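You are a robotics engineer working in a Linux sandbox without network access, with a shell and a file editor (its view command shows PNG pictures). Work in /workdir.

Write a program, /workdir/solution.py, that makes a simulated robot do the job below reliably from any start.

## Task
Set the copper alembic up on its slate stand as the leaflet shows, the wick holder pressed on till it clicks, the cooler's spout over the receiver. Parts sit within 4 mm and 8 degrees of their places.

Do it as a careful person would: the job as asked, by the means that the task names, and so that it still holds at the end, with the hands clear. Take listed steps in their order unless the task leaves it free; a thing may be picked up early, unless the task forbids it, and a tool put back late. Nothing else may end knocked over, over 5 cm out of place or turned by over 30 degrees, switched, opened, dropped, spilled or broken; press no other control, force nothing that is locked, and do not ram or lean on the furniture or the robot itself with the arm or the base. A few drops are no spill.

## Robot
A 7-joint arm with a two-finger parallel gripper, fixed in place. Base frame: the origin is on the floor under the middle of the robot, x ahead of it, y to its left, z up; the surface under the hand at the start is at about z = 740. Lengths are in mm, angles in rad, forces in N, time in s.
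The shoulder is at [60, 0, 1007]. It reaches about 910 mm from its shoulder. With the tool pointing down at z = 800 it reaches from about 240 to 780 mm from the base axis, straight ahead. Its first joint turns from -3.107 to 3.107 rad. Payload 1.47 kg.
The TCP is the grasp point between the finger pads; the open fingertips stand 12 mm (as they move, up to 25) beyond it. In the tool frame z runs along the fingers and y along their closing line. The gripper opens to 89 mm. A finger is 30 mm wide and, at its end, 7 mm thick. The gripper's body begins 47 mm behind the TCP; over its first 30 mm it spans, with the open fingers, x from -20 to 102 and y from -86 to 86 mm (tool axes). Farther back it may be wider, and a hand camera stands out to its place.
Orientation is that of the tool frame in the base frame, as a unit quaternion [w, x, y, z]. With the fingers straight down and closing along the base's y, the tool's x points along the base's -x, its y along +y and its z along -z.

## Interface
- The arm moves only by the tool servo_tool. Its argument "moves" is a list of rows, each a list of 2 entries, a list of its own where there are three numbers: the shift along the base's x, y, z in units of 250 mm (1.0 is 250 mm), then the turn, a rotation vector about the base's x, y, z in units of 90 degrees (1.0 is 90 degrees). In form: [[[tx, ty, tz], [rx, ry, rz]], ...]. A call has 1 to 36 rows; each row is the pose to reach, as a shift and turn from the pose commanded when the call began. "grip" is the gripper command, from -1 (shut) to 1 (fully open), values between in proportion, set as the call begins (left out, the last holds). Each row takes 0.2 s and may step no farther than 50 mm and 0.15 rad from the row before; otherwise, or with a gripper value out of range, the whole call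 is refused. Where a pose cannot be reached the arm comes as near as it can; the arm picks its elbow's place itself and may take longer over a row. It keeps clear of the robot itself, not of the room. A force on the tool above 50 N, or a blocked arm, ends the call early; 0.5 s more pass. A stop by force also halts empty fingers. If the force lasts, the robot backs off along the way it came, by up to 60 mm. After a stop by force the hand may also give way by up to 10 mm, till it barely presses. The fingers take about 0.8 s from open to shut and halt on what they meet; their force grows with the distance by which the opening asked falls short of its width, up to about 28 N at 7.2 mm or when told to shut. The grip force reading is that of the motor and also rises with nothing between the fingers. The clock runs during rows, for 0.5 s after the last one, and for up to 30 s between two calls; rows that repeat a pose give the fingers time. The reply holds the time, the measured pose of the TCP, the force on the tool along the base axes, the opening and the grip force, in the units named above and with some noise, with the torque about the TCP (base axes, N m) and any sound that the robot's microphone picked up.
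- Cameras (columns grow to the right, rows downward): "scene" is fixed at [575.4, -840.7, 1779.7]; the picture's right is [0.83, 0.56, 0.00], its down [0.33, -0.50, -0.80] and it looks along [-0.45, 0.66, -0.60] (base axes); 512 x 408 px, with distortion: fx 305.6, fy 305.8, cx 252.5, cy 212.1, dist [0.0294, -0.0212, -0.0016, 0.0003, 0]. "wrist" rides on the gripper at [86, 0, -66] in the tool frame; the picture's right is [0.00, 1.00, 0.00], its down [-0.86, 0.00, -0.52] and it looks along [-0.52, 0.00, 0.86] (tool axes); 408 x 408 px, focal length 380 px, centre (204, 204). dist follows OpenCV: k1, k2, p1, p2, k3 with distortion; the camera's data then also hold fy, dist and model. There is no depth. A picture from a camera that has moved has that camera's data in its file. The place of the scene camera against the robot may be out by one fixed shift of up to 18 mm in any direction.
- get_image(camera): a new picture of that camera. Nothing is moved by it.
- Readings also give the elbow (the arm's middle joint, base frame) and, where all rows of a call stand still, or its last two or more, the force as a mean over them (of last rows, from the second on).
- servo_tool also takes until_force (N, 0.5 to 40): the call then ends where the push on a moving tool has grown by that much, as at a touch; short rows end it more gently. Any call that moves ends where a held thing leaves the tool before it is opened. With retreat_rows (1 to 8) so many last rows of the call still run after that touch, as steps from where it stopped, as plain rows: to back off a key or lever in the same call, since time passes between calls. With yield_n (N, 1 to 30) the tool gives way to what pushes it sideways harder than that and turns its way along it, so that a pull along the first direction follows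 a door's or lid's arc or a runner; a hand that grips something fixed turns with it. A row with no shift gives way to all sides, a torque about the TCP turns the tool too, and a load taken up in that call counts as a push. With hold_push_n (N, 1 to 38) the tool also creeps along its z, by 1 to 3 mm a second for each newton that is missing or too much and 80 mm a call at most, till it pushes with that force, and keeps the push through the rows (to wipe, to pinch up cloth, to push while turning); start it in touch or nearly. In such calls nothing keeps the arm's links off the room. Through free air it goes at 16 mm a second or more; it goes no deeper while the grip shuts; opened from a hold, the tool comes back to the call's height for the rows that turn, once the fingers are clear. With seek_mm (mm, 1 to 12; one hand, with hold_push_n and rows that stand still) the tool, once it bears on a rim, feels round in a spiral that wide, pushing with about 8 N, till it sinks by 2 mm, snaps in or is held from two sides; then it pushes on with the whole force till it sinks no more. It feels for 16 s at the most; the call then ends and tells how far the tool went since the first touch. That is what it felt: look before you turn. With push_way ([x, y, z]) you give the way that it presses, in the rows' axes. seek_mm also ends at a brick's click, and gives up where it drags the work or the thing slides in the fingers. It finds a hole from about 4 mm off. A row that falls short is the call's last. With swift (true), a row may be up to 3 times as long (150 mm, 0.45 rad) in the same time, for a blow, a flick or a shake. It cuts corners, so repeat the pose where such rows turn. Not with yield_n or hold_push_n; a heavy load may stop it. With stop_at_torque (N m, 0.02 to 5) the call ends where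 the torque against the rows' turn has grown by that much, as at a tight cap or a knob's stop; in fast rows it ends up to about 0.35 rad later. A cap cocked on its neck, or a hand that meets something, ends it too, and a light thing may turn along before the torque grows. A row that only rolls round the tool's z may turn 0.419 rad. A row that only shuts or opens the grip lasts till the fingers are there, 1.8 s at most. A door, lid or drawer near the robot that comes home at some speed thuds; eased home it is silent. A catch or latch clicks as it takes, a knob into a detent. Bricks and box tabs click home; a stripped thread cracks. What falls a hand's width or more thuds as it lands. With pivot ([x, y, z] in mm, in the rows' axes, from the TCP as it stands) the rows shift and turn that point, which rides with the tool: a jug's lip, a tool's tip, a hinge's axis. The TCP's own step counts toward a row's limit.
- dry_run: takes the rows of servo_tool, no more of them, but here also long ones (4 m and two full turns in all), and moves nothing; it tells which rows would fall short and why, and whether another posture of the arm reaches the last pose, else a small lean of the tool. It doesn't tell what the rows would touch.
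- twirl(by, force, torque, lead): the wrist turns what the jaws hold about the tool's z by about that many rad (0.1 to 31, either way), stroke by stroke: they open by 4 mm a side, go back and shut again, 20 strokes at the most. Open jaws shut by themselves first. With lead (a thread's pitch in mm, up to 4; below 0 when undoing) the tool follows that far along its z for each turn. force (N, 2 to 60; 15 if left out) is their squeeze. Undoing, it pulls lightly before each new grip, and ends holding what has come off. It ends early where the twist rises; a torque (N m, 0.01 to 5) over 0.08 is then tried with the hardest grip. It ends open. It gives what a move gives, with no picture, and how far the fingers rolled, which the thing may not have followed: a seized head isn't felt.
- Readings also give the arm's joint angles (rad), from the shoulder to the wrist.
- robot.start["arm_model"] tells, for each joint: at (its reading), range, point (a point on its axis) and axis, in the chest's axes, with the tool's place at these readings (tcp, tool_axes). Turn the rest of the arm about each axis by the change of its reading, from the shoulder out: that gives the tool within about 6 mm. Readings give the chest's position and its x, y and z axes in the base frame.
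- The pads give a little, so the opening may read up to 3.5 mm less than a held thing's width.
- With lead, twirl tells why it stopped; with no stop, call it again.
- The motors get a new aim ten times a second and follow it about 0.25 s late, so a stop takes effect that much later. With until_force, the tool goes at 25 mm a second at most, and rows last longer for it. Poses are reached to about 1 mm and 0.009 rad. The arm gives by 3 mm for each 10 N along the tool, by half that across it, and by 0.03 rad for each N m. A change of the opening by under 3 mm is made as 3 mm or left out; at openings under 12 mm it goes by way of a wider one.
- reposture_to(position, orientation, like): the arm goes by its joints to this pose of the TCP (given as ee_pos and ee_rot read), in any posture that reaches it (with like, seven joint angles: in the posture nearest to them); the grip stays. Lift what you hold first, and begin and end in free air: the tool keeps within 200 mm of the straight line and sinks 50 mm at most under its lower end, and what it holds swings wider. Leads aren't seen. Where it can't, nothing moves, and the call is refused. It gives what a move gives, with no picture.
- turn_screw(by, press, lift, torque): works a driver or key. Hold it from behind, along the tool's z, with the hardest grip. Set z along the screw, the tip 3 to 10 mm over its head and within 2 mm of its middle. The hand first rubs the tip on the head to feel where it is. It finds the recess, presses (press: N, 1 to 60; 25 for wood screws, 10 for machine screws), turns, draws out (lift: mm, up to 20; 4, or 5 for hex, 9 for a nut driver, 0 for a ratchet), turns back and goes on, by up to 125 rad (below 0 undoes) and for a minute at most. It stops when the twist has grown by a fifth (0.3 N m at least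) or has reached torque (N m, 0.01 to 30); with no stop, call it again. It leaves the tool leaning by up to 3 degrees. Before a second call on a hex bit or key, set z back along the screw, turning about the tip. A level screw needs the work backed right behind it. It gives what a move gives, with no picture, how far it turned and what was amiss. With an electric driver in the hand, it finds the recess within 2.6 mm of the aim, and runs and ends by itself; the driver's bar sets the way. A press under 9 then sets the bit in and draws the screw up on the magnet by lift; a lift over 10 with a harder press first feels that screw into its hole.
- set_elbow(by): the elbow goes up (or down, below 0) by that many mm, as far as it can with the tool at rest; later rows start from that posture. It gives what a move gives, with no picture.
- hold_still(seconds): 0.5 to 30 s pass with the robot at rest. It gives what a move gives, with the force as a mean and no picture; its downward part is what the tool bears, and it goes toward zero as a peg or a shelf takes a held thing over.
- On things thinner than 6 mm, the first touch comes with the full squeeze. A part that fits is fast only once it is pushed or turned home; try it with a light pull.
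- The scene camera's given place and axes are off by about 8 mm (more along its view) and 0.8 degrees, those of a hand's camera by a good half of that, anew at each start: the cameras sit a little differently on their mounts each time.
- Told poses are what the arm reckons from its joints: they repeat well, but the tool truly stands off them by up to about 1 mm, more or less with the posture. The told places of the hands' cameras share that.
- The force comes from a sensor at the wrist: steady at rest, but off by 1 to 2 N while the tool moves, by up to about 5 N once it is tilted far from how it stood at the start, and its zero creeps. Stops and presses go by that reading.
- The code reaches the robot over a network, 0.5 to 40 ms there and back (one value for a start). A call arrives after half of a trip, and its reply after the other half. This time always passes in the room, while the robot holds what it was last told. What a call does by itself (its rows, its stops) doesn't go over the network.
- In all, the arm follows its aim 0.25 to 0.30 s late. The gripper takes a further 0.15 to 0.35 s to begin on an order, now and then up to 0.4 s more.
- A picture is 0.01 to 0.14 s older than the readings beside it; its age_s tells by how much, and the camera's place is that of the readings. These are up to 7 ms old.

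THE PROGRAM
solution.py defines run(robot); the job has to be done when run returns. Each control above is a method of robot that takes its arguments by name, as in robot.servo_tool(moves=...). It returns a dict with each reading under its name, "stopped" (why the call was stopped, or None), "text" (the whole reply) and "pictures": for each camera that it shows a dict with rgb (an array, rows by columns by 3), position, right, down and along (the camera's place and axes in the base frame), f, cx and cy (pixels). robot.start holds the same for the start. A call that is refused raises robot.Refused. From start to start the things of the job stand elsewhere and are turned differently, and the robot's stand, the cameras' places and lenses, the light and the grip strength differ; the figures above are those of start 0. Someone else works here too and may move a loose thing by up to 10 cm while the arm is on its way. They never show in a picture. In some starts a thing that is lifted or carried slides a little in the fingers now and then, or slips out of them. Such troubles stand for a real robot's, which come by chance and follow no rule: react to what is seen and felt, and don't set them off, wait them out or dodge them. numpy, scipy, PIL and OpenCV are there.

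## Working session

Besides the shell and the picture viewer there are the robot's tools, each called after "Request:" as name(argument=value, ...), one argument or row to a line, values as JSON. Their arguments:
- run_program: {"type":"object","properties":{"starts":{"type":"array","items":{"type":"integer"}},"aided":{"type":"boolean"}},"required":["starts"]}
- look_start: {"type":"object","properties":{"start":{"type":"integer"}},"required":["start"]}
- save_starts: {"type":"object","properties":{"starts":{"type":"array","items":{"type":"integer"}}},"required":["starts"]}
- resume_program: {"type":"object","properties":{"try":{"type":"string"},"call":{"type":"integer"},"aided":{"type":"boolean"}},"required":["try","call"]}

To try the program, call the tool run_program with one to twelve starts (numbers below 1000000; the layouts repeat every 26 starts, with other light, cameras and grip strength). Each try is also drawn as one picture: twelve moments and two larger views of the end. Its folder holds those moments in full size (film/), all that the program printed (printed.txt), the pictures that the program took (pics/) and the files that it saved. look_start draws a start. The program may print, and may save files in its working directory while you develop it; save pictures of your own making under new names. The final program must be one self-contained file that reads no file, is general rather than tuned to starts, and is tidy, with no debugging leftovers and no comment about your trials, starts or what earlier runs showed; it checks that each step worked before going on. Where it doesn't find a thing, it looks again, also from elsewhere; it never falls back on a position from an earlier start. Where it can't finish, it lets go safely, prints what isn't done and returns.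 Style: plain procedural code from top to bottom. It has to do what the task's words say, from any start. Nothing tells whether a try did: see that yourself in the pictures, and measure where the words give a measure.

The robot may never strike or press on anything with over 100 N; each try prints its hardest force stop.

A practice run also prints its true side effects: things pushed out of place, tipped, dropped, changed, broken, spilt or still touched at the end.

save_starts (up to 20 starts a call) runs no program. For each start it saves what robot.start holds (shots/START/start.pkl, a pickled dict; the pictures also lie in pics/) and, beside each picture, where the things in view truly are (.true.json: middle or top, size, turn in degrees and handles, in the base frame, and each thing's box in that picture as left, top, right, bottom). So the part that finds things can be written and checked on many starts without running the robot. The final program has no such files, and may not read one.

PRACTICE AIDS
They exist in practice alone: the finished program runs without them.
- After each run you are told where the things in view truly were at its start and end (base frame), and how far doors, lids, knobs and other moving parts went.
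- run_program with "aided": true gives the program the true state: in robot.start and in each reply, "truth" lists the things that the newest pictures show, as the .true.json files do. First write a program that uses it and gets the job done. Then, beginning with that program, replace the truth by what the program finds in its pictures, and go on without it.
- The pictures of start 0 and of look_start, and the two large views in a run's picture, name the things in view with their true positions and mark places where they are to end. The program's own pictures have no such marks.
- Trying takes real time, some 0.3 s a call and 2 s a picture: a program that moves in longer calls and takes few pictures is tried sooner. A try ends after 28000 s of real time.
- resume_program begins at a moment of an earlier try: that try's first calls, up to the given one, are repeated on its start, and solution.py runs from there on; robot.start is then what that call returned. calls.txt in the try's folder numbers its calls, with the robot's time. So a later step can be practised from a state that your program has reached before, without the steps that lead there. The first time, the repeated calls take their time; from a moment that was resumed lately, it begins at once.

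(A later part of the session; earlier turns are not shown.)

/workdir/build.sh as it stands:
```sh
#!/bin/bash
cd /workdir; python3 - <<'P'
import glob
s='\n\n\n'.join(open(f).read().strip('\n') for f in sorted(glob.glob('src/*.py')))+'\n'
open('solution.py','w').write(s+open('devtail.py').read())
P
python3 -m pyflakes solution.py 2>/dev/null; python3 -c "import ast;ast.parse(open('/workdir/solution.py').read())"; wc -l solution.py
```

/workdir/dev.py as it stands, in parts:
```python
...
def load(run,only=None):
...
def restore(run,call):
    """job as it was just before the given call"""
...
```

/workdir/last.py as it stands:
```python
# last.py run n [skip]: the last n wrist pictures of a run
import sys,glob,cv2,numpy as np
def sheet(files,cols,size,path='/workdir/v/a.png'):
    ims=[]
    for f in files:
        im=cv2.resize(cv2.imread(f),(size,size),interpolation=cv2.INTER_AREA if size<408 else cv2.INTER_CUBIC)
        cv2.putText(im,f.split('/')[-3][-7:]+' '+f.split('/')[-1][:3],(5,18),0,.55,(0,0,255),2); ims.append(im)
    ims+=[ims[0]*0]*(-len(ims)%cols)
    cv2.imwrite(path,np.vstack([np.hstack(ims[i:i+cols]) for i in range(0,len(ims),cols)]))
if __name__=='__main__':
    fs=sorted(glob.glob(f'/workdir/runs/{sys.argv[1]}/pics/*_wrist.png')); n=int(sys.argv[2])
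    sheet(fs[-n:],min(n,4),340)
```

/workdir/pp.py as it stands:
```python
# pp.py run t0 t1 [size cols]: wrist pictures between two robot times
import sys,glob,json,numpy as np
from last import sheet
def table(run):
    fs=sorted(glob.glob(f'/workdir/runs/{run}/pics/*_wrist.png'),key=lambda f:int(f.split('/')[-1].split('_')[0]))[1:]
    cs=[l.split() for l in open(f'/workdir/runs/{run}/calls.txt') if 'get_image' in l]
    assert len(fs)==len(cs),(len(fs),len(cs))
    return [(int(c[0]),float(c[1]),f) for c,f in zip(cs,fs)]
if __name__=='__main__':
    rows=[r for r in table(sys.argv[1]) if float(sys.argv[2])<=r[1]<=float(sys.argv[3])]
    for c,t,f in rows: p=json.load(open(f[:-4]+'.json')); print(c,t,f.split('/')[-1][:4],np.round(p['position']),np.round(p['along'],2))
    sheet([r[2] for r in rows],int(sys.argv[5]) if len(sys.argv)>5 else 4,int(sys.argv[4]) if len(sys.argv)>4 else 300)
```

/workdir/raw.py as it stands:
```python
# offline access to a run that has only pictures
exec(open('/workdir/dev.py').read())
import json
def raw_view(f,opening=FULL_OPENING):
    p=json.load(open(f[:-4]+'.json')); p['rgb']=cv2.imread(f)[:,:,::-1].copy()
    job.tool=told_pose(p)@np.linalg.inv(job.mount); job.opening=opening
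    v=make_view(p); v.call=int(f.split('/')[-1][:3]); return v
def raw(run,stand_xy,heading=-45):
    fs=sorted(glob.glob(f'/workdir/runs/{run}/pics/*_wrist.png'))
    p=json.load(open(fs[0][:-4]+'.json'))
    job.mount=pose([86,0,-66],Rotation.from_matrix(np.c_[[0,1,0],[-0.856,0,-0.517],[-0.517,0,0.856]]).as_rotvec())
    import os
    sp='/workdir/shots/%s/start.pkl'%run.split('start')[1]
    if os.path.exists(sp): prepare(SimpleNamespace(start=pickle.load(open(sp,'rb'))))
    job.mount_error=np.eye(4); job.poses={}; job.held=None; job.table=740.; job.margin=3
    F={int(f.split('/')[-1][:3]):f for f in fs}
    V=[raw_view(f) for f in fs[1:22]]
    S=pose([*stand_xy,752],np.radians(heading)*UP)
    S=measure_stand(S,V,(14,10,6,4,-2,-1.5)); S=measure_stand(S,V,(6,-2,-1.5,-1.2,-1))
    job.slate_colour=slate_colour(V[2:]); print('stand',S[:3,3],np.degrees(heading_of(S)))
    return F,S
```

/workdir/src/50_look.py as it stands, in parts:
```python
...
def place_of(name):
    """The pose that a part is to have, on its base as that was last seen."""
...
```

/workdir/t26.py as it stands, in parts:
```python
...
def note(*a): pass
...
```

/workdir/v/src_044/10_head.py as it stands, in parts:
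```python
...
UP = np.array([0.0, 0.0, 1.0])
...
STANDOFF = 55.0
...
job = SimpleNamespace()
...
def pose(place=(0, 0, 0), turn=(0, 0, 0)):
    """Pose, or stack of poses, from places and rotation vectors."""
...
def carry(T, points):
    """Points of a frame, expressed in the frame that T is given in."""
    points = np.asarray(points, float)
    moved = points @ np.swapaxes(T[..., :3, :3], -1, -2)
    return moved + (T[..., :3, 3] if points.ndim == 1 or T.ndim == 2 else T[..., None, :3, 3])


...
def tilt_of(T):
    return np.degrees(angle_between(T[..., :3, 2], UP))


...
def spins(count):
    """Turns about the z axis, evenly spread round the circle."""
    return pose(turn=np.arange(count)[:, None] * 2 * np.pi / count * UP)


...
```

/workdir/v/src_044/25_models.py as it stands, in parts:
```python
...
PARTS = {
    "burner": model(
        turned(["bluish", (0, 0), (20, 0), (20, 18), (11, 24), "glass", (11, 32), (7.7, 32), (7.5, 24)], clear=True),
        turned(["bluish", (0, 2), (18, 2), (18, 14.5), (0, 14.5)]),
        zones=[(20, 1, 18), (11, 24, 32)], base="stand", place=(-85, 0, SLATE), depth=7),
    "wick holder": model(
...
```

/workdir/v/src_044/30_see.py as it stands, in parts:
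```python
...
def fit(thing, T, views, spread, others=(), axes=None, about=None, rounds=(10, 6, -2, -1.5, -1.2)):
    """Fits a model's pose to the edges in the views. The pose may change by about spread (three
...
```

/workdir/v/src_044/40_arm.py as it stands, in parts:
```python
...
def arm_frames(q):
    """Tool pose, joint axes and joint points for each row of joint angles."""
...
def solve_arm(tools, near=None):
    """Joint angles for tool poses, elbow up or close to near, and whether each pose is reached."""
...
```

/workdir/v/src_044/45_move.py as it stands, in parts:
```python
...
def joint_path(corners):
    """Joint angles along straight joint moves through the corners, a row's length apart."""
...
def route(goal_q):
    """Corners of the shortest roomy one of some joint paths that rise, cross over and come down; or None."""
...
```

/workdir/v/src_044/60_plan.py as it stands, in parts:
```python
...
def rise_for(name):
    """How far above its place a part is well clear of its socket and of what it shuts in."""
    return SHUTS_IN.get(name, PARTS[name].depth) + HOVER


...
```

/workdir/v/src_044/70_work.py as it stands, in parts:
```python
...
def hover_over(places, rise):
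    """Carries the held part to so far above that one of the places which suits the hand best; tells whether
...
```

```bash
cd /workdir; python3 - <<'EOF'
from pp import table
import json,numpy as np
for c,t,f in table('045_start101'):
    if 380<t<760:
        p=json.load(open(f[:-4]+'.json')); print(c,t,f.split('/')[-1][:4],np.round(p['position']),np.round(p['along'],2))
EOF
```

```text
233 382.1 270_ [407. 652. 951.] [-0.23 -0.46 -0.86]
238 389.4 275_ [407. 652. 941.] [-0.24 -0.46 -0.86]
241 394.1 278_ [ 592.  421. 1149.] [-0.43 -0.28 -0.86]
253 412.8 291_ [ 606.  424. 1161.] [-0.46 -0.26 -0.85]
255 416.0 293_ [ 405.  437. 1136.] [ 0.6  -0.35 -0.72]
257 418.6 295_ [657.  48. 912.] [-0.   -0.53 -0.85]
259 421.9 298_ [ 768. -111.  888.] [-0.6   0.35 -0.72]
261 425.4 300_ [602. -82. 928.] [ 0.31  0.18 -0.93]
266 436.2 305_ [ 604. -101.  914.] [ 0.32  0.3  -0.9 ]
275 449.5 315_ [ 431.  226. 1300.] [ 0.31  0.18 -0.93]
277 451.5 317_ [ 612.   88. 1106.] [ 0.53  0.   -0.85]
279 456.2 319_ [ 824. -122. 1107.] [ 0.01  0.53 -0.85]
281 458.8 321_ [ 824.  234. 1140.] [-0.   -0.35 -0.94]
283 461.1 323_ [ 562.  429. 1106.] [ 0.26 -0.46 -0.85]
285 465.8 325_ [ 670.   33. 1106.] [ 0.    0.53 -0.85]
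287 471.7 328_ [ 456.  244. 1106.] [ 0.53 -0.   -0.85]
291 476.7 332_ [ 300.  400. 1106.] [ 0.53 -0.   -0.85]
295 483.8 336_ [ 620.  218. 1106.] [-0.26  0.46 -0.85]
299 489.1 340_ [ 512.  614. 1106.] [-0.   -0.53 -0.85]
301 491.7 342_ [ 542.  451. 1106.] [-0.46  0.27 -0.85]
303 495.8 344_ [ 173.  661. 1106.] [ 0.46 -0.26 -0.85]
305 498.1 347_ [ 174.  449. 1106.] [ 0.46  0.27 -0.85]
307 500.6 349_ [ 419.  372. 1160.] [ 0.53 -0.   -0.85]
309 506.9 351_ [ 587.  260. 1137.] [-0.34  0.6  -0.72]
311 514.8 353_ [ 656. -150.  910.] [-0.    0.53 -0.85]
315 520.4 357_ [717.  59. 887.] [-0.35 -0.6  -0.72]
317 523.4 359_ [598. -20. 926.] [ 0.31 -0.18 -0.93]
321 528.8 364_ [ 605. -102.  915.] [ 0.3   0.28 -0.91]
325 533.8 368_ [ 498.   35. 1045.] [ 0.46 -0.27 -0.85]
327 539.0 370_ [ 656. -291. 1001.] [ 0.01  0.7  -0.72]
329 541.9 372_ [ 810.   37. 1045.] [-0.46 -0.26 -0.85]
331 544.4 374_ [739.  -3. 911.] [-0.46 -0.26 -0.85]
333 547.5 376_ [ 657. -179.  888.] [ 0.    0.7  -0.72]
335 552.9 378_ [599. -20. 927.] [ 0.31 -0.18 -0.93]
339 558.7 383_ [ 597. -107.  911.] [ 0.35  0.32 -0.88]
344 566.0 388_ [632. -75. 929.] [ 0.34  0.32 -0.88]
354 585.4 402_ [ 430.  398. 1300.] [ 0.31 -0.18 -0.94]
356 587.0 404_ [ 718.  273. 1104.] [ 0.26 -0.46 -0.85]
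358 590.8 406_ [ 718.  -94. 1106.] [ 0.27  0.46 -0.85]
360 592.6 408_ [ 825. -122. 1106.] [ 0.    0.53 -0.85]
362 594.9 410_ [ 669.   34. 1106.] [ 0.01  0.53 -0.85]
364 599.5 412_ [ 561.  429. 1106.] [ 0.26 -0.46 -0.85]
366 602.0 414_ [ 456.  244. 1106.] [ 0.53 -0.   -0.85]
370 607.0 418_ [ 300.  400. 1106.] [ 0.53 -0.   -0.85]
374 614.1 422_ [ 620.  218. 1106.] [-0.26  0.46 -0.85]
378 619.2 427_ [ 512.  614. 1106.] [ 0.   -0.53 -0.85]
380 621.8 429_ [ 542.  452. 1106.] [-0.46  0.27 -0.85]
382 626.1 431_ [ 173.  662. 1106.] [ 0.46 -0.26 -0.85]
384 628.3 433_ [ 175.  450. 1106.] [ 0.46  0.27 -0.85]
386 630.2 435_ [ 420.  371. 1162.] [ 0.53  0.   -0.85]
388 635.8 437_ [ 586.  260. 1138.] [-0.35  0.6  -0.72]
390 645.3 439_ [703. 154. 964.] [-0.26  0.46 -0.85]
392 649.1 441_ [653. 365. 940.] [-0.   -0.69 -0.72]
396 656.4 446_ [ 222.  611. 1021.] [ 0.6   0.35 -0.72]
398 661.7 448_ [ 535.  573. 1068.] [-0.27  0.46 -0.85]
400 665.4 450_ [ 188.  736. 1021.] [ 0.69  0.   -0.72]
404 670.1 454_ [ 786.  297. 1020.] [ 0.6  -0.35 -0.72]
406 672.8 456_ [ 909.    6. 1067.] [ 0.26  0.46 -0.85]
408 675.6 458_ [ 788.   46. 1021.] [ 0.61  0.35 -0.72]
411 680.6 461_ [ 473.  146. 1021.] [-0.34  0.6  -0.72]
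414 685.0 464_ [ 441.  528. 1067.] [-0.27 -0.46 -0.85]
416 687.9 467_ [  96.  361. 1020.] [ 0.69  0.   -0.72]
418 691.5 469_ [ 412.  202. 1021.] [ 0.6  -0.35 -0.72]
420 696.6 471_ [ 631. -112. 1067.] [ 0.    0.53 -0.85]
422 699.2 473_ [ 755.  297. 1020.] [-0.35 -0.6  -0.72]
427 707.8 478_ [ 444.  472. 1021.] [-0.6   0.35 -0.72]
429 712.3 480_ [  35.  595. 1067.] [ 0.53  0.   -0.85]
431 714.6 482_ [ 102.  378. 1021.] [ 0.35  0.6  -0.72]
436 721.9 487_ [ 644.   83. 1021.] [ 0.6  -0.35 -0.72]
438 727.9 490_ [ 768. -206. 1067.] [ 0.27  0.46 -0.85]
440 729.8 492_ [ 863.  210. 1020.] [ 0.   -0.69 -0.72]
442 734.4 494_ [ 566.   76. 1211.] [ 0.    0.7  -0.72]
444 738.1 496_ [ 470.  493. 1256.] [ 0.26 -0.46 -0.85]
446 741.1 498_ [ 316.  325. 1210.] [ 0.69  0.   -0.72]
448 746.8 500_ [ 451.  432. 1021.] [ 0.69  0.   -0.72]
451 753.1 503_ [ 797.  268. 1068.] [-0.26  0.47 -0.84]
453 755.2 505_ [ 575.  650. 1021.] [ 0.35 -0.6  -0.72]
```

View /workdir/runs/045_start101/film.png

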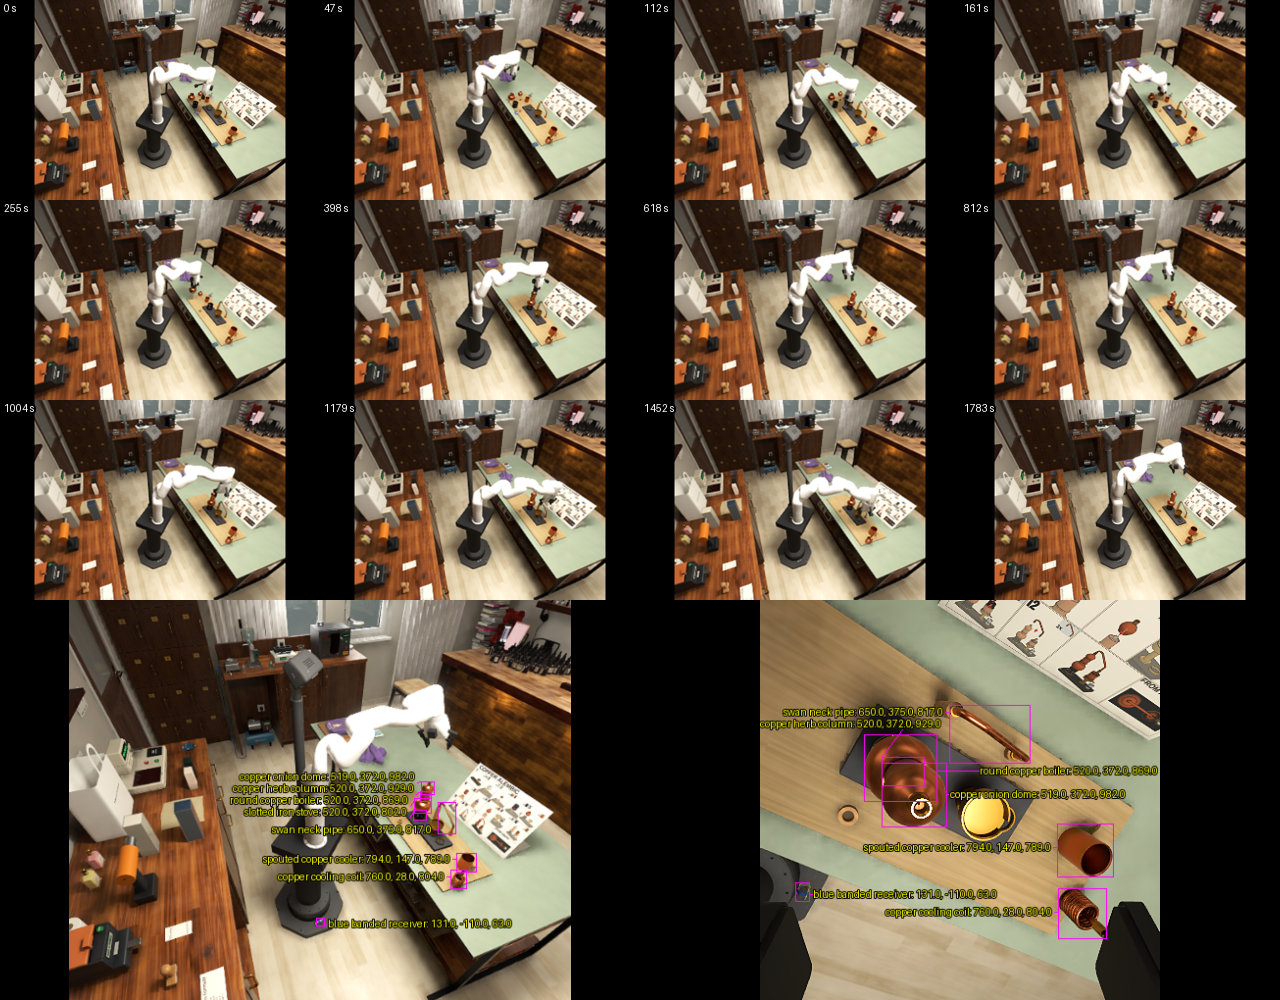

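```bash
cd /workdir; python3 - <<'EOF'
from pp import table
from last import sheet
tb={c:f for c,t,f in table('045_start101')}
sheet([tb[c] for c in (257,259,261,266,311,315,317,321,331,335,339,344)],4,380)
EOF
sed -n '256,276p;316,355p' runs/045_start101/calls.txt | tr '\n' ';'
```

```text
256 418.6 s reposture_to;257 418.6 s get_image;258 421.9 s reposture_to;259 421.9 s get_image;260 425.4 s reposture_to;261 425.4 s get_image;262 430.2 s reposture_to;263 433.8 s reposture_to;264 434.6 s reposture_to;265 436.2 s servo_tool;266 436.2 s get_image;267 437.7 s servo_tool;268 440.0 s servo_tool;269 441.4 s servo_tool;270 443.0 s servo_tool;271 444.3 s reposture_to;272 446.0 s reposture_to;273 448.0 s reposture_to;274 449.5 s servo_tool;275 449.5 s get_image;276 451.5 s reposture_to;316 523.4 s reposture_to;317 523.4 s get_image;318 525.9 s reposture_to;319 527.5 s reposture_to;320 528.8 s servo_tool;321 528.8 s get_image;322 530.9 s reposture_to;323 532.5 s reposture_to;324 533.8 s servo_tool;325 533.8 s get_image;326 539.0 s reposture_to;327 539.0 s get_image;328 541.9 s reposture_to;329 541.9 s get_image;330 544.4 s reposture_to;331 544.4 s get_image;332 547.5 s reposture_to;333 547.5 s get_image;334 552.9 s reposture_to;335 552.9 s get_image;336 555.6 s reposture_to;337 557.3 s reposture_to;338 558.7 s servo_tool;339 558.7 s get_image;340 560.1 s servo_tool;341 562.5 s servo_tool;342 563.9 s servo_tool;343 566.0 s servo_tool;344 566.0 s get_image;345 567.7 s reposture_to;346 569.4 s servo_tool;347 571.6 s reposture_to;348 573.2 s reposture_to;349 576.7 s servo_tool;350 579.9 s servo_tool;351 581.8 s reposture_to;352 583.9 s reposture_to;353 585.4 s servo_tool;354 585.4 s get_image;355 587.0 s reposture_to;
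```

View /workdir/v/a.png

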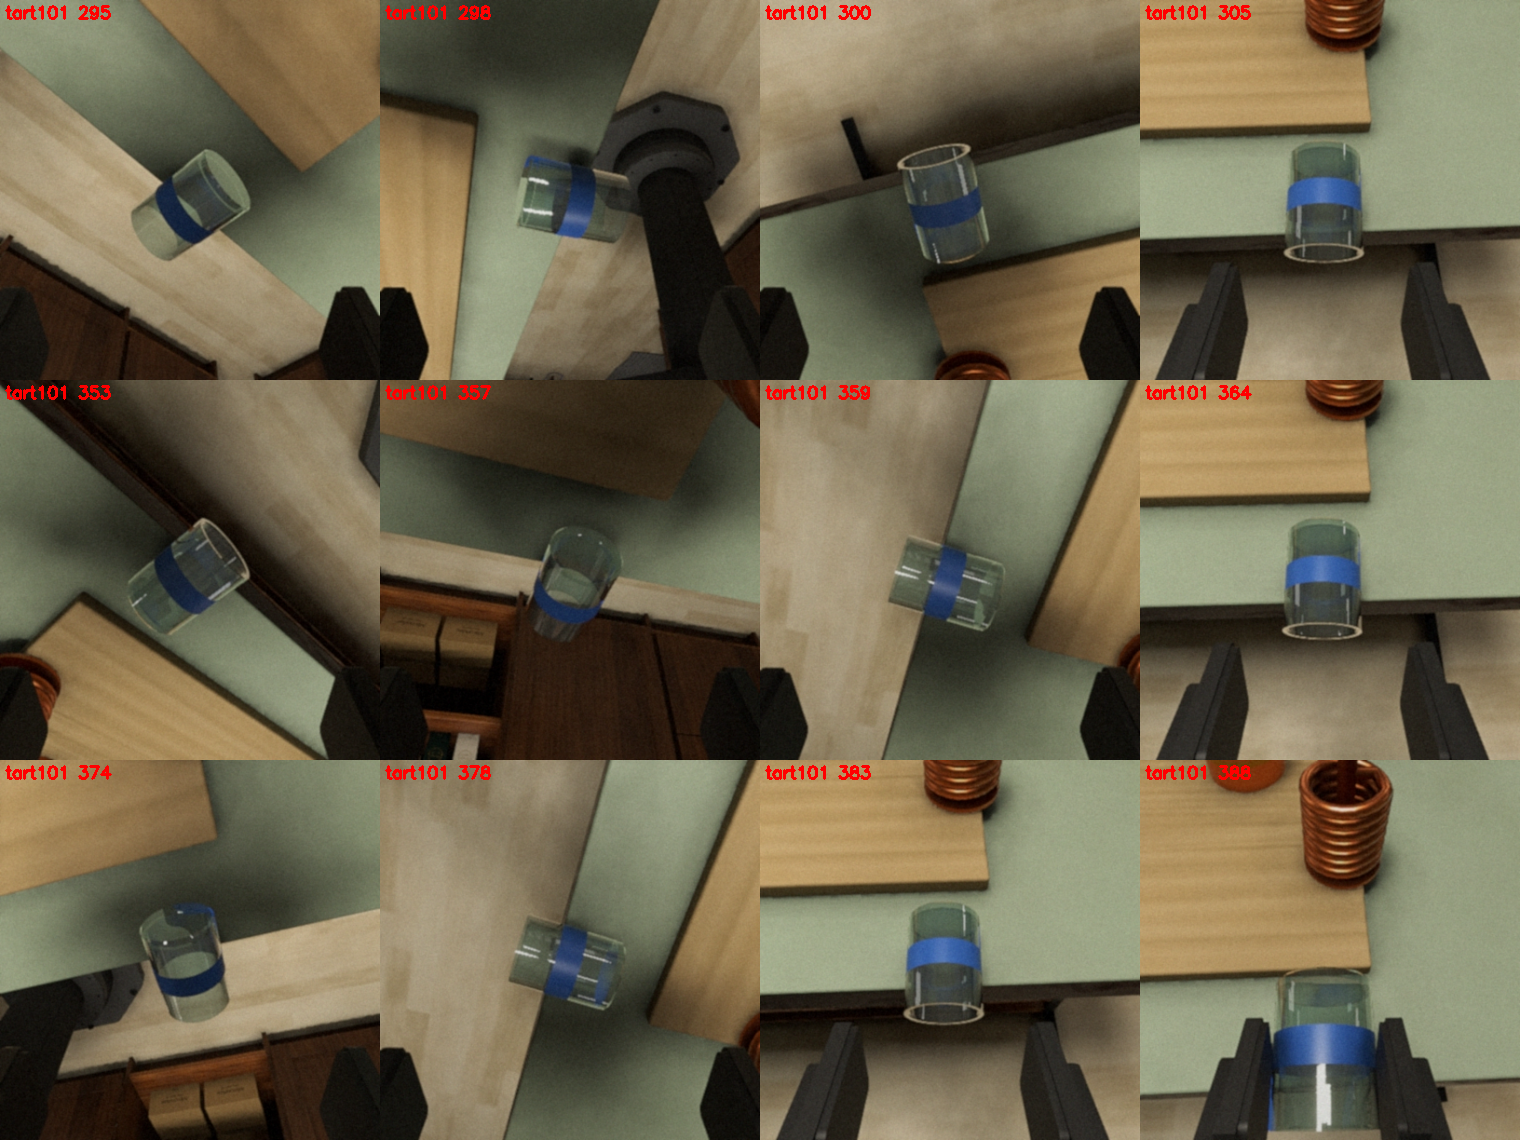

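```bash
cd /workdir; cat devtail.py; cat mk.sh; cat nt.sh; cat x_burner.py; grep -n "note(" src/*.py | cut -c1-150; df -h . | tail -1
```

```text
class _Log:
    def __init__(self, robot):
        self._r = robot; self.start = robot.start; self.Refused = robot.Refused; self.log = [('start', {}, robot.start)]
    def __getattr__(self, name):
        f = getattr(self._r, name)
        def call(**kw):
            try: r = f(**kw)
            except self._r.Refused as e:
                self.log.append((name, kw, {'refused': str(e), 'text': 'REFUSED ' + str(e)})); note('REFUSED', name, str(e)[:150]); raise
            import copy
            state = {k: copy.deepcopy(getattr(job, k, None)) for k in ('poses', 'held', 'in_hand', 'mount_error', 'table', 'seated', 'slate_colour', 'grip_width', 'hold', 'rested', 'last_up', 'first_up', 'first_hold', 'clicked')}
            self.log.append((name, kw, {**r, 'state': state, 'pictures': {k: v for k, v in r.get('pictures', {}).items() if name == 'get_image'}}))
            if r.get('stopped') and 'until_force' not in kw: note('STOPPED', name, r['stopped'])
            extra = [l for l in r['text'].split('\n') if l.split(':')[0] not in ('clock', 'ee_pos', 'ee_rot', 'wrist_force', 'moment', 'opening', 'grasp_force', 'joint angles', 'elbow', 'chest position', 'chest axes', 'taken', 'mean force') and not l.startswith('joints allow')]
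            if extra and name != 'get_image' and (not r.get('stopped') or any(w in r['text'] for w in ('heard',))): note('TEXT', ' | '.join(extra)[:300])
            return r
        return call
_notes = []
def _fmt(a):
    if isinstance(a, np.ndarray) and a.shape == (4, 4): return '<%s t%.1f>' % (_fmt(a[:3, 3]), tilt_of(a))
    if isinstance(a, (np.ndarray, list, tuple)): return '[' + ' '.join(_fmt(x) for x in a) + ']'
    if isinstance(a, (float, np.floating)): return '%.2f' % a if abs(a) < 5 else '%.1f' % a
    return str(a)[:160].replace('\n', '|')
def note(*a):
    import time
    if len(a) > 1 and isinstance(a[1], str) and a[1] == 'in hand':
        tool, start, T = a[3:]
        a = a[:3] + ((T[:3, 3] - start[:3, 3]) @ tool[:3, :3], np.degrees(turn_between(start, T) @ tool[:3, :3]))
    _notes.append('%d %ds ' % (len(job.robot.log) - 1, time.process_time()) + ' '.join(_fmt(x) for x in a))
    open('notes.txt', 'a').write(_notes[-1] + '\n')
_run = run
def run(robot):
    import pickle
    L = _Log(robot)
    try: _run(L)
    except Exception:
        import traceback
        open('notes.txt', 'a').write(traceback.format_exc()); print('CRASH')
    finally: pickle.dump(L.log, open('log.pkl', 'wb'))
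#!/bin/bash
# mk.sh extra.py : dev build with an extra tail
cd /workdir; ./build.sh >/dev/null; python3 - "$1" <<'P'
import sys
s=open('solution.py').read(); i=s.index('\n\nclass _Log:')
open('solution.py','w').write(s[:i]+'\n\n'+open(sys.argv[1]).read()+s[i:])
P
#!/bin/bash
grep -v 'TEXT \(mean force: [^|]*| \)\?joints allow[^|]*$' runs/$1/notes.txt | sed 's/stopped in row \([0-9]*\):.*tool got/row\1/; s/joints allow a turn[^|]*//; s/ [0-9]*s / /'
_mount = mount
_done = set()
class Enough(BaseException): pass
def mount(name):
    if name == "boiler": raise Enough()
    _mount(name)
    if name == "wick holder" and "burner" not in _done:
        _done.add("burner")
        B, W = job.poses["burner"], job.poses.pop("wick holder")
        hold = plan_grip("burner", None)
        note("SPOIL burner", bool(hold))
        if hold and reach_for("burner", hold) and grip("burner", hold):
            glide(shifted(job.aim, 50 * UP), 8)
            set_down()
            job.poses["burner"], job.poses["wick holder"] = B, W
            raise Trouble("test")
        job.poses["wick holder"] = W
_whole = run
def run(robot):
    try: _whole(robot)
    except Enough: note("enough", job.seated)
src/50_look.py:116:    note("stand support", support)
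src/50_look.py:160:    note("surveyed", job.seated, [name for name in THINGS if name not in job.poses])
src/50_look.py:167:    note(name, "searched", job.poses.get(name))
src/50_look.py:188:        note(name, "located", merit, T)
src/50_look.py:230:    note(name, "checked", support, off, tilt_of(T), askew)
src/70_work.py:32:    note(job.held, "in hand", support, view.tool, start, T)
src/70_work.py:44:    note(name, "before the grip", support, elsewhere, T)
src/70_work.py:66:    note(job.held, "way out", height[best], length[best], room[best].min(), room[best, 8:].min(), room[0].min())
src/70_work.py:86:        note(name, "gripped", job.opening, hold.width, job.force)
src/70_work.py:130:    note(job.held, "lowered", True, job.tool[:3, 3] - tool[:3, 3], job.force, job.tare)
src/70_work.py:134:        note(job.held, "bore", job.tool[:3, 3] - tool[:3, 3], np.degrees(turn_between(tool, job.tool)), job.force)
src/70_work.py:158:        note("pressed", push, job.tool[:3, 3] - start[:3, 3], job.force, (room > 0).sum())
src/70_work.py:172:        note("fingertips", job.tool[:3, 3] - tools[best][:3, 3])
src/70_work.py:185:    note(name, "base seen", support, T[:3, 3] - job.poses[base][:3, 3])
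src/70_work.py:216:            note(name, "no room")
src/70_work.py:266:        note(name, "needs room from", other, gap, bool(hold))
src/70_work.py:290:        note(name, "plan", direct, hold.cost, hold.width, hold.gape, job.poses[name] @ hold.tool, hold.tool)
src/70_work.py:315:        note("spout", seen, np.degrees(turn[2]), spout_support(job.poses["cooler"], views))
src/70_work.py:368:            note("TROUBLE", trouble)
/dev/vda        252G  9.5G   72G  12% /
```

```bash
cd /workdir; ls runs/*/log.pkl | tail -32 | tr '\n' ' '; cat > t30.py <<'EOF'
exec(open('/workdir/dev.py').read())
for run in sys.argv[1:]:
    load(run,lambda i:False); L=job.log; cur=None; out=[]; q0=None
    for n,k,r in L:
        if 'joint angles' not in r: continue
        q=np.array(r['joint angles']); s=r.get('state')
        if s and s['held'] and q0 is not None:
            B=np.linalg.inv(s['poses']['board'])
            P=carry(B,carry(arm_frames(np.linspace(q0,q,12))[0]@s['in_hand'],PARTS[s['held']].middle))
            if not cur or cur['name']!=s['held']: cur=dict(name=s['held'],P=[],t=0,c0=r['clock'],rows=0); out.append(cur)
            cur['P'].append(P); cur['c1']=r['clock']; cur['rows']+= n=='reposture_to'
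        elif s and not s['held']: cur=None
        q0=q
    print(run,' '.join('%s[v%d z%d L%d]'%(c['name'][:4],(P:=np.concatenate(c['P']))[:,1].min(),P[:,2].max(),np.linalg.norm(np.diff(P,axis=0),axis=1).sum()) for c in out),flush=True)
EOF
OMP_NUM_THREADS=1 python3 t30.py $(ls runs | grep -E '^037')
```

```text
runs/030_start0/log.pkl runs/030_start1/log.pkl runs/030_start2/log.pkl runs/030_start4/log.pkl runs/030_start5/log.pkl runs/030_start6/log.pkl runs/030_start7/log.pkl runs/030_start8/log.pkl runs/031_start29/log.pkl runs/032_start29/log.pkl runs/033_start30/log.pkl runs/034_start38/log.pkl runs/035_start41/log.pkl runs/036_start42/log.pkl runs/036_start43/log.pkl runs/036_start44/log.pkl runs/036_start45/log.pkl runs/036_start46/log.pkl runs/036_start48/log.pkl runs/036_start49/log.pkl runs/036_start53/log.pkl runs/036_start55/log.pkl runs/036_start57/log.pkl runs/036_start60/log.pkl runs/036_start61/log.pkl runs/039_start63/log.pkl runs/039_start76/log.pkl runs/039_start82/log.pkl runs/039_start84/log.pkl runs/040_start63/log.pkl runs/040_start82/log.pkl runs/040_start84/log.pkl Traceback (most recent call last):
  File "/workdir/t30.py", line 3, in <module>
    load(run,lambda i:False); L=job.log; cur=None; out=[]; q0=None
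    ~~~~^^^^^^^^^^^^^^^^^^^^
  File "<string>", line 5, in load
FileNotFoundError: [Errno 2] No such file or directory: '/workdir/runs/037_start62/log.pkl'
```

```bash
cd /workdir; OMP_NUM_THREADS=1 python3 t30.py $(ls runs | grep -E '^(036|039|030)')
```

```text
030_start0 pipe[v94 z109 L52]
030_start1 
030_start2 pipe[v82 z207 L143]
030_start4 pipe[v81 z210 L147]
030_start5 pipe[v85 z209 L146]
030_start6 pipe[v95 z110 L51]
030_start7 pipe[v84 z208 L146]
030_start8 pipe[v92 z108 L49]
036_start42 burn[v-109 z65 L218] wick[v-1 z85 L206] stov[v0 z123 L425] boil[v-50 z147 L349] colu[v-3 z216 L342] herb[v-36 z256 L402] dome[v-148 z281 L554] rece[v-148 z75 L308] cool[v-22 z161 L364] coil[v-16 z237 L583] pipe[v-1 z288 L359]
036_start43 burn[v-139 z67 L244] wick[v-228 z88 L549] stov[v0 z123 L282] boil[v-107 z147 L368] colu[v-33 z211 L328] herb[v-16 z256 L476] dome[v0 z279 L418] rece[v-109 z76 L265] cool[v0 z167 L394] coil[v-114 z105 L257] coil[v-108 z237 L688] pipe[v-91 z283 L1388] pipe[v-89 z283 L481]
036_start44 burn[v-161 z74 L298] wick[v-129 z85 L217] stov[v-144 z157 L507] boil[v-119 z149 L303] colu[v-204 z232 L487] herb[v-87 z265 L553] dome[v-19 z279 L505] rece[v-103 z76 L191] cool[v0 z163 L360] coil[v-10 z242 L624] pipe[v0 z286 L359]
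036_start45 burn[v-147 z99 L415] wick[v-91 z85 L191] stov[v-104 z122 L315] boil[v-37 z147 L352] colu[v0 z210 L318] herb[v-168 z290 L519] dome[v0 z279 L441] rece[v-142 z75 L332] cool[v0 z164 L343] coil[v-31 z219 L167] coil[v-110 z118 L373] coil[v-107 z236 L686] pipe[v-89 z283 L476]
036_start46 burn[v-120 z66 L201] wick[v0 z85 L237] stov[v-143 z128 L363] boil[v-13 z179 L510] colu[v-140 z213 L504] herb[v0 z259 L431] dome[v0 z278 L415] rece[v-129 z75 L248] cool[v0 z161 L340] coil[v-195 z297 L1519] coil[v-196 z252 L913] pipe[v0 z282 L314]
036_start48 burn[v-20 z64 L191] wick[v-130 z84 L425] stov[v-137 z126 L343] boil[v-47 z147 L435] colu[v-89 z215 L439] herb[v-119 z261 L498] dome[v-88 z286 L623] rece[v-145 z75 L249] cool[v0 z200 L429] coil[v-191 z243 L654] pipe[v-88 z317 L502]
036_start49 burn[v-251 z139 L688] wick[v-13 z86 L275] stov[v-123 z126 L321] boil[v-103 z149 L392] colu[v-1 z212 L354] herb[v-89 z260 L646] dome[v-6 z278 L484] rece[v-200 z89 L403] cool[v0 z162 L384] coil[v-139 z240 L658] pipe[v-88 z323 L509]
036_start53 burn[v-107 z135 L431] wick[v-1 z85 L255] stov[v-106 z125 L299] boil[v-36 z146 L385] colu[v-10 z211 L326] herb[v-105 z259 L488] dome[v-71 z58 L310] dome[v-119 z197 L718] dome[v-29 z279 L495] rece[v-49 z75 L235] cool[v0 z166 L383] coil[v-93 z240 L644] pipe[v-88 z319 L509]
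036_start55 burn[v-109 z136 L414] wick[v0 z89 L222] stov[v0 z122 L280] boil[v-50 z147 L355] colu[v-170 z231 L506] herb[v0 z266 L445] dome[v0 z278 L409] rece[v0 z75 L179] cool[v-226 z170 L453] coil[v-107 z236 L571] pipe[v0 z278 L311]
036_start57 burn[v-86 z137 L529] wick[v-1 z212 L479] stov[v0 z121 L270] boil[v-74 z147 L390] colu[v-175 z177 L1127] colu[v-110 z217 L792] herb[v-130 z264 L495] dome[v0 z279 L468] rece[v-146 z75 L238] cool[v0 z164 L352] coil[v0 z238 L566] pipe[v0 z283 L355]
036_start60 burn[v-196 z70 L451] wick[v-136 z120 L381] stov[v-142 z124 L341] boil[v-60 z147 L376] colu[v-26 z211 L325] herb[v-87 z264 L537] dome[v99 z64 L32] dome[v-86 z289 L580] rece[v-98 z76 L239] cool[v0 z166 L390] coil[v-67 z269 L725] pipe[v0 z287 L361]
036_start61 burn[v-147 z67 L231] wick[v-17 z85 L200] stov[v-130 z126 L355] boil[v0 z148 L357] colu[v-104 z211 L392] herb[v-88 z263 L539] dome[v-146 z286 L577] rece[v-95 z75 L235] cool[v0 z164 L382] coil[v-26 z241 L531] pipe[v-87 z321 L506]
039_start63 burn[v-163 z73 L298] wick[v0 z97 L380] stov[v-104 z132 L331] boil[v-91 z156 L375] colu[v-5 z219 L459] herb[v-89 z339 L611] dome[v-88 z291 L616] rece[v-117 z84 L248] cool[v-133 z168 L488] cool[v1 z122 L0] cool[v1 z121 L1] coil[v-86 z247 L622] cool[v0 z122 L2] cool[v0 z122 L1] pipe[v-88 z329 L521]
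039_start76 burn[v-234 z112 L583] wick[v-112 z95 L530] stov[v-165 z140 L477] boil[v-110 z189 L582] boil[v-108 z154 L526] colu[v-70 z218 L388] herb[v-89 z267 L600] dome[v-11 z286 L482] rece[v-126 z154 L374] cool[v0 z167 L353] cool[v0 z122 L0] cool[v0 z121 L0] coil[v-31 z56 L45] coil[v-110 z120 L345] coil[v-106 z249 L712] cool[v0 z122 L1] cool[v0 z122 L2] pipe[v0 z289 L353]
039_start82 burn[v-145 z113 L362] wick[v0 z94 L238] stov[v0 z130 L382] boil[v-115 z156 L423] colu[v-9 z218 L344] herb[v-1 z266 L448] dome[v-1 z321 L620] rece[v-133 z83 L365] cool[v0 z181 L423] cool[v0 z122 L0] cool[v0 z122 L0] coil[v-2 z248 L529] cool[v0 z121 L0] cool[v0 z122 L0] pipe[v0 z291 L369]
039_start84 burn[v-138 z72 L240] wick[v0 z93 L323] stov[v-105 z132 L361] boil[v-75 z154 L414] colu[v0 z231 L408] herb[v-195 z78 L396] herb[v-71 z264 L523] dome[v0 z287 L426] rece[v-105 z82 L197] cool[v-129 z169 L417] cool[v0 z122 L0] cool[v0 z122 L0] coil[v-109 z141 L308] coil[v-92 z250 L705] cool[v0 z122 L2] cool[v0 z123 L1] pipe[v0 z295 L376]
```

```bash
cd /workdir; cat > x_rec.py <<'EOF'
_mount = mount
class Enough(BaseException): pass
_count = []
def mount(name):
    if name == "receiver": _count.append(1)
    if name == "cooler" or len(_count) > 2: raise Enough()
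    _mount(name)
_whole = run
def run(robot):
    try: _whole(robot)
    except Enough: note("enough", job.seated)
EOF
./mk.sh x_rec.py; tail -5 solution.py
```

```text
    try: _run(L)
    except Exception:
        import traceback
        open('notes.txt', 'a').write(traceback.format_exc()); print('CRASH')
    finally: pickle.dump(L.log, open('log.pkl', 'wb'))
```

Request:
run_program(
  starts=[101],
  aided=true,
)

```text
start 101: the program ran to its end; ended at 482 s after 287 calls; force stops 0; side effects: none; picture: runs/046_start101/film.png
truly, at the start (base frame, mm): glass spirit burner middle [403.0, 258.0, 763.0], turned 111.0 degrees; slotted iron stove middle [363.0, 352.0, 784.0], turned -104.0 degrees; round copper boiler middle [288.0, 457.0, 793.0], turned -19.0 degrees; copper herb column middle [466.0, 494.0, 781.0], turned 50.0 degrees; packed herb insert middle [488.0, 613.0, 771.0], turned -70.0 degrees; copper onion dome middle [367.0, 573.0, 785.0], turned -1.0 degrees; blue banded receiver middle [658.0, -51.0, 757.0], turned 132.0 degrees; spouted copper cooler middle [794.0, 147.0, 789.0], turned 18.0 degrees; copper cooling coil middle [760.0, 28.0, 804.0], turned -70.0 degrees; swan neck pipe middle [650.0, 375.0, 817.0], turned -45.0 degrees; slate alembic stand middle [580.0, 311.0, 801.0], turned -45.0 degrees; alembic parts board middle [573.0, 304.0, 789.0], turned -45.0 degrees
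truly, at the end (base frame, mm): slotted iron stove middle [520.0, 372.0, 802.0], turned -104.0 degrees; round copper boiler middle [520.0, 372.0, 869.0], turned -54.0 degrees; copper herb column middle [520.0, 372.0, 929.0], turned 33.0 degrees; copper onion dome middle [521.0, 371.0, 982.0], turned -31.0 degrees; blue banded receiver middle [653.0, 237.0, 795.0], turned 32.0 degrees; spouted copper cooler middle [794.0, 147.0, 789.0], turned 18.0 degrees; copper cooling coil middle [760.0, 28.0, 804.0], turned -70.0 degrees; swan neck pipe middle [650.0, 375.0, 817.0], turned -45.0 degrees; slate alembic stand middle [580.0, 311.0, 801.0], turned -45.0 degrees; alembic parts board middle [573.0, 304.0, 789.0], turned -45.0 degrees; alembic leaflet middle [857.0, 491.0, 873.0], turned -41.0 degrees
```

```bash
cd /workdir; cp v/sol_044.py solution.py; ./nt.sh 046_start101 | tail -22; OMP_NUM_THREADS=1 python3 t30.py 046_start101; cat > t31.py <<'EOF'
exec(open('/workdir/dev.py').read())
load(sys.argv[1],lambda i:False)
for i,(n,k,r) in enumerate(job.log):
    if int(sys.argv[2])<=i<=int(sys.argv[3]):
        if 'ee_pos' in r:
            take=r['state']; print(i,n,r['clock'],r['ee_pos'],carry(np.linalg.inv(take['poses']['board']),np.array(r['ee_pos'])),np.round(r['joint angles'],2),take['held'],r['opening'])
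        else: print(i,n,r.get('refused',''),k.get('like',''))
EOF
OMP_NUM_THREADS=1 python3 t31.py 046_start101 258 290
```

```text
217 herb insert lowered True [0.47 0.34 -0.38] [0.00 0.10 0.80] [0.30 0.50 -0.30]
226 herb insert checked 0.38 [-0.24 -0.06 0.54] 0.76 0
230 dome located 1.11 <[366.7 573.1 751.0] t0.0>
230 dome plan True 0.36 16 17 <[366.7 573.1 828.9] t180.0> <[0.00 0.00 77.9] t180.0>
233 dome before the grip 0.40 0.40 <[367.0 572.9 751.2] t0.0>
236 dome gripped 16.4 16 [0.00 -0.20 0.20]
238 dome in hand 0.43 [-0.14 0.31 -0.28] [-0.05 0.03 -0.00]
241 dome in hand 0.43 [0.07 0.01 -0.17] [-0.01 0.08 -0.00]
241 dome base seen 0.38 [1.10 -2.00 0.00]
245 dome lowered True [-0.05 0.52 0.12] [-0.30 0.40 0.80] [0.30 -0.10 -0.70]
253 dome checked 0.41 [1.38 0.34 1.17] 0.58 0
259 receiver located 0.92 <[676.2 -33.7 757.5] t90.6>
259 receiver plan True 3.39 36 17 <[642.8 -64.6 775.4] t123.2> <[13.3 12.8 45.3] t146.2>
264 receiver before the grip 0.41 0.41 <[676.3 -33.7 757.4] t90.5>
267 receiver gripped 36.0 36 [0.00 0.10 0.40]
269 receiver in hand 0.35 [-0.01 0.20 -0.04] [-0.02 -0.00 0.01]
272 receiver in hand 0.37 [0.01 -0.06 0.02] [-0.00 -0.01 0.00]
272 receiver base seen 0.37 [-0.17 0.47 0.01]
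276 receiver lowered True [0.23 -0.50 1.49] [0.10 -0.20 0.90] [0.40 -0.10 0.10]
277 receiver bore [0.43 -0.80 1.09] [0.51 0.15 0.05] [0.90 -0.80 4.90]
287 receiver checked 0.35 [0.21 -0.80 0.34] 0.15 0
287 enough [burner wick holder stove boiler column herb insert dome receiver]
046_start101 burn[v-163 z74 L251] wick[v-14 z92 L288] stov[v-123 z134 L340] boil[v-103 z156 L404] colu[v0 z219 L370] herb[v-89 z267 L659] dome[v-21 z286 L492] rece[v-201 z97 L422]
258 reposture_to 434.6 [664.2, -46.0, 847.8] [ 311.94 -193.69   96.18] [ 0.    0.7  -0.07  1.37 -0.06  1.22  2.6 ] None 88.8
259 get_image  
260 reposture_to 439.9 [630.7, -24.1, 837.6] [ 272.75 -201.82   85.98] [-0.28  0.55  0.05  1.75  0.69  1.03  0.13] None 88.8
261 reposture_to 443.5 [608.4, -95.6, 846.8] [ 307.42 -268.21   95.18] [-0.51  0.38  0.09  2.13  1.47  0.86 -2.37] None 88.8
262 reposture_to 444.4 [609.5, -95.6, 805.0] [ 308.2  -267.43   53.38] [-0.51  0.49  0.09  2.1   1.53  0.85 -2.47] None 88.8
263 servo_tool 445.7 [609.3, -95.4, 805.3] [ 307.92 -267.43   53.68] [-0.51  0.49  0.09  2.1   1.53  0.85 -2.47] None 52.8
264 get_image  
265 servo_tool 447.3 [621.4, -84.3, 794.2] [ 308.65 -251.03   42.58] [-0.49  0.53  0.11  2.07  1.56  0.82 -2.48] None 52.8
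266 servo_tool 449.6 [642.9, -64.7, 776.1] [ 310.05 -221.97   24.48] [-0.45  0.61  0.13  2.    1.61  0.78 -2.5 ] None 52.8
267 servo_tool 451.0 [642.8, -64.8, 775.9] [ 310.05 -222.11   24.28] [-0.45  0.61  0.13  2.    1.61  0.78 -2.5 ] None 36.0
268 servo_tool 453.1 [643.0, -64.0, 820.0] [ 309.62 -221.4    68.38] [-0.45  0.5   0.13  2.04  1.55  0.78 -2.4 ] receiver 36.0
269 get_image  
270 reposture_to 455.2 [642.5, -62.9, 855.6] [ 308.49 -220.98  103.98] [-0.44  0.41  0.12  2.07  1.5   0.79 -2.31] receiver 36.0
271 reposture_to 460.0 [658.6, 219.5, 855.6] [120.57  -9.57 103.98] [0.09 0.72 0.11 1.41 0.57 1.12 1.22] receiver 36.0
272 get_image  
273 servo_tool 461.4 [658.5, 219.5, 855.1] [120.49  -9.64 103.48] [0.09 0.72 0.11 1.41 0.57 1.12 1.22] receiver 36.0
274 servo_tool 463.0 [658.1, 220.3, 827.7] [119.65  -9.36  76.08] [0.09 0.76 0.12 1.43 0.58 1.08 1.19] receiver 36.0
275 servo_tool 463.8 [658.7, 219.2, 829.2] [120.85  -9.71  77.58] [0.09 0.76 0.11 1.43 0.58 1.08 1.19] receiver 36.0
276 servo_tool 466.5 [658.6, 219.1, 816.1] [120.85  -9.86  64.48] [0.09 0.78 0.12 1.43 0.58 1.06 1.17] receiver 36.0
277 servo_tool 469.3 [658.8, 218.8, 815.7] [121.2   -9.93  64.08] [0.08 0.78 0.12 1.43 0.59 1.06 1.17] receiver 36.0
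278 servo_tool 470.6 [658.7, 218.7, 815.7] [121.2  -10.07  64.08] [0.08 0.78 0.12 1.43 0.59 1.06 1.17] receiver 36.0
279 servo_tool 471.3 [657.7, 219.0, 815.8] [120.28 -10.56  64.18] [0.08 0.78 0.12 1.44 0.59 1.06 1.17] receiver 36.0
280 servo_tool 472.7 [657.7, 219.0, 815.8] [120.28 -10.56  64.18] [0.09 0.78 0.12 1.42 0.59 1.07 1.18] None 52.8
281 servo_tool 474.6 [664.7, 188.8, 861.2] [146.56 -27.01 109.58] [0.04 0.73 0.1  1.38 0.56 1.18 1.19] None 52.8
282 reposture_to 476.2 [664.4, 188.4, 898.4] [146.63 -27.51 146.78] [0.04 0.69 0.1  1.35 0.56 1.25 1.23] None 52.8
283 reposture_to 477.5 [659.4, 229.8, 898.9] [113.86  -1.71 147.28] [ 0.36  0.66 -0.    1.31  0.02  1.18  1.4 ] None 52.8
284 servo_tool 478.9 [659.5, 229.6, 898.5] [114.07  -1.78 146.88] [ 0.36  0.66 -0.    1.31  0.02  1.18  1.4 ] None 88.8
285 get_image  
286 reposture_to 482.4 [658.2, 246.3, 898.1] [101.37   9.13 146.48] [ 0.4   0.69 -0.    1.26 -0.01  1.21 -0.65] None 88.8
287 get_image  
```

```bash
cd /workdir; cat > t32.py <<'EOF'
exec(open('/workdir/raw.py').read())
from pp import table
restore('046_start101',270)
q0=job.q.copy(); print('q0',q0)
tb={c:f for c,t,f in table('045_start101')}
v=raw_view(tb[344],36); v0=raw_view(tb[339],52.8)
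T=job.rested.copy()
T,s=fit(PARTS['receiver'],T,[v0,raw_view(tb[335]),raw_view(tb[333])],[4,4,2,.05,.05,.05]); print(T[:3,3],s)
tool=v0.tool@pose(STANDOFF*UP); print('grip',tool[:3,3],tilt_of(tool)); 
job.in_hand=np.linalg.inv(tool)@T; job.hold.tool=np.linalg.inv(job.in_hand); print(job.hold.tool[:3,3],tilt_of(job.hold.tool))
job.tool=job.aim=v.tool; job.q=solve_arm(v.tool[None],q0)[0][0]; print('q',job.q)
B=np.linalg.inv(job.poses['board'])
def travel(goal,goal_q):
    cs=route(goal_q)
    print('goal',goal[:3,3],goal_q)
    for c in cs: print('   ',c,carry(B,arm_frames(c[None])[0][0][:3,3]))
    p=joint_path(cs); P=carry(B,carry(arm_frames(p)[0]@job.in_hand,PARTS['receiver'].middle)); print(P[::3].round().tolist())
    return False
hover_over(place_of('receiver')@spins(24),rise_for('receiver'))
EOF
OMP_NUM_THREADS=1 python3 t32.py
```

```text
q0 [-0.45  0.5   0.13  2.04  1.55  0.78 -2.4 ]
[672.81 -36.38 760.89] 0.2875725328922272
grip [640.03 -65.92 775.42] 120.86761245842371
[11.72 10.52 43.7 ] 147.5173478477312
q [-0.47  0.5   0.13  2.06  1.59  0.82 -2.44]
goal [657.26 222.01 853.82] [0.1  0.7  0.11 1.45 0.57 1.08 1.21]
    [-0.47  0.5   0.13  2.06  1.59  0.82 -2.44] [ 308.57 -224.96   69.21]
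    [-0.47  0.42  0.13  2.08  1.54  0.83 -2.36] [ 308.58 -224.96  102.2 ]
    [0.1  0.7  0.11 1.45 0.57 1.08 1.21] [117.84  -8.74 102.2 ]
    [0.1  0.7  0.11 1.45 0.57 1.08 1.21] [117.84  -8.74 102.2 ]
[[309.0, -206.0, 54.0], [293.0, -177.0, 90.0], [265.0, -138.0, 94.0], [235.0, -104.0, 96.0], [204.0, -75.0, 96.0], [175.0, -50.0, 94.0], [146.0, -29.0, 91.0], [120.0, -11.0, 87.0], [105.0, -0.0, 83.0]]
goal [661.13 223.38 853.82] [0.11 0.85 0.1  1.18 0.48 1.32 1.07]
    [-0.47  0.5   0.13  2.06  1.59  0.82 -2.44] [ 308.57 -224.96   69.21]
    [-0.47  0.42  0.13  2.08  1.54  0.83 -2.36] [ 308.58 -224.96  102.2 ]
    [0.11 0.85 0.1  1.18 0.48 1.32 1.07] [119.62  -5.04 102.2 ]
    [0.11 0.85 0.1  1.18 0.48 1.32 1.07] [119.62  -5.04 102.2 ]
[[309.0, -206.0, 54.0], [294.0, -171.0, 95.0], [267.0, -125.0, 103.0], [235.0, -87.0, 107.0], [202.0, -58.0, 107.0], [170.0, -35.0, 103.0], [142.0, -19.0, 97.0], [118.0, -7.0, 89.0], [105.0, -0.0, 83.0]]
goal [653.16 221.69 853.82] [0.11 0.59 0.12 1.66 0.66 0.85 1.36]
    [-0.47  0.5   0.13  2.06  1.59  0.82 -2.44] [ 308.57 -224.96   69.21]
    [-0.47  0.42  0.13  2.08  1.54  0.83 -2.36] [ 308.58 -224.96  102.2 ]
    [0.11 0.59 0.12 1.66 0.66 0.85 1.36] [115.16 -11.86 102.2 ]
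    [0.11 0.59 0.12 1.66 0.66 0.85 1.36] [115.16 -11.86 102.2 ]
[[309.0, -206.0, 54.0], [292.0, -182.0, 87.0], [266.0, -150.0, 87.0], [238.0, -120.0, 87.0], [211.0, -92.0, 86.0], [183.0, -67.0, 86.0], [157.0, -43.0, 85.0], [130.0, -21.0, 84.0], [105.0, -0.0, 83.0]]
```

```bash
cd /workdir; cat > solution.py <<'EOF'
def run(robot):
    print(robot.start["text"])
EOF
```

```text
(no output)
```

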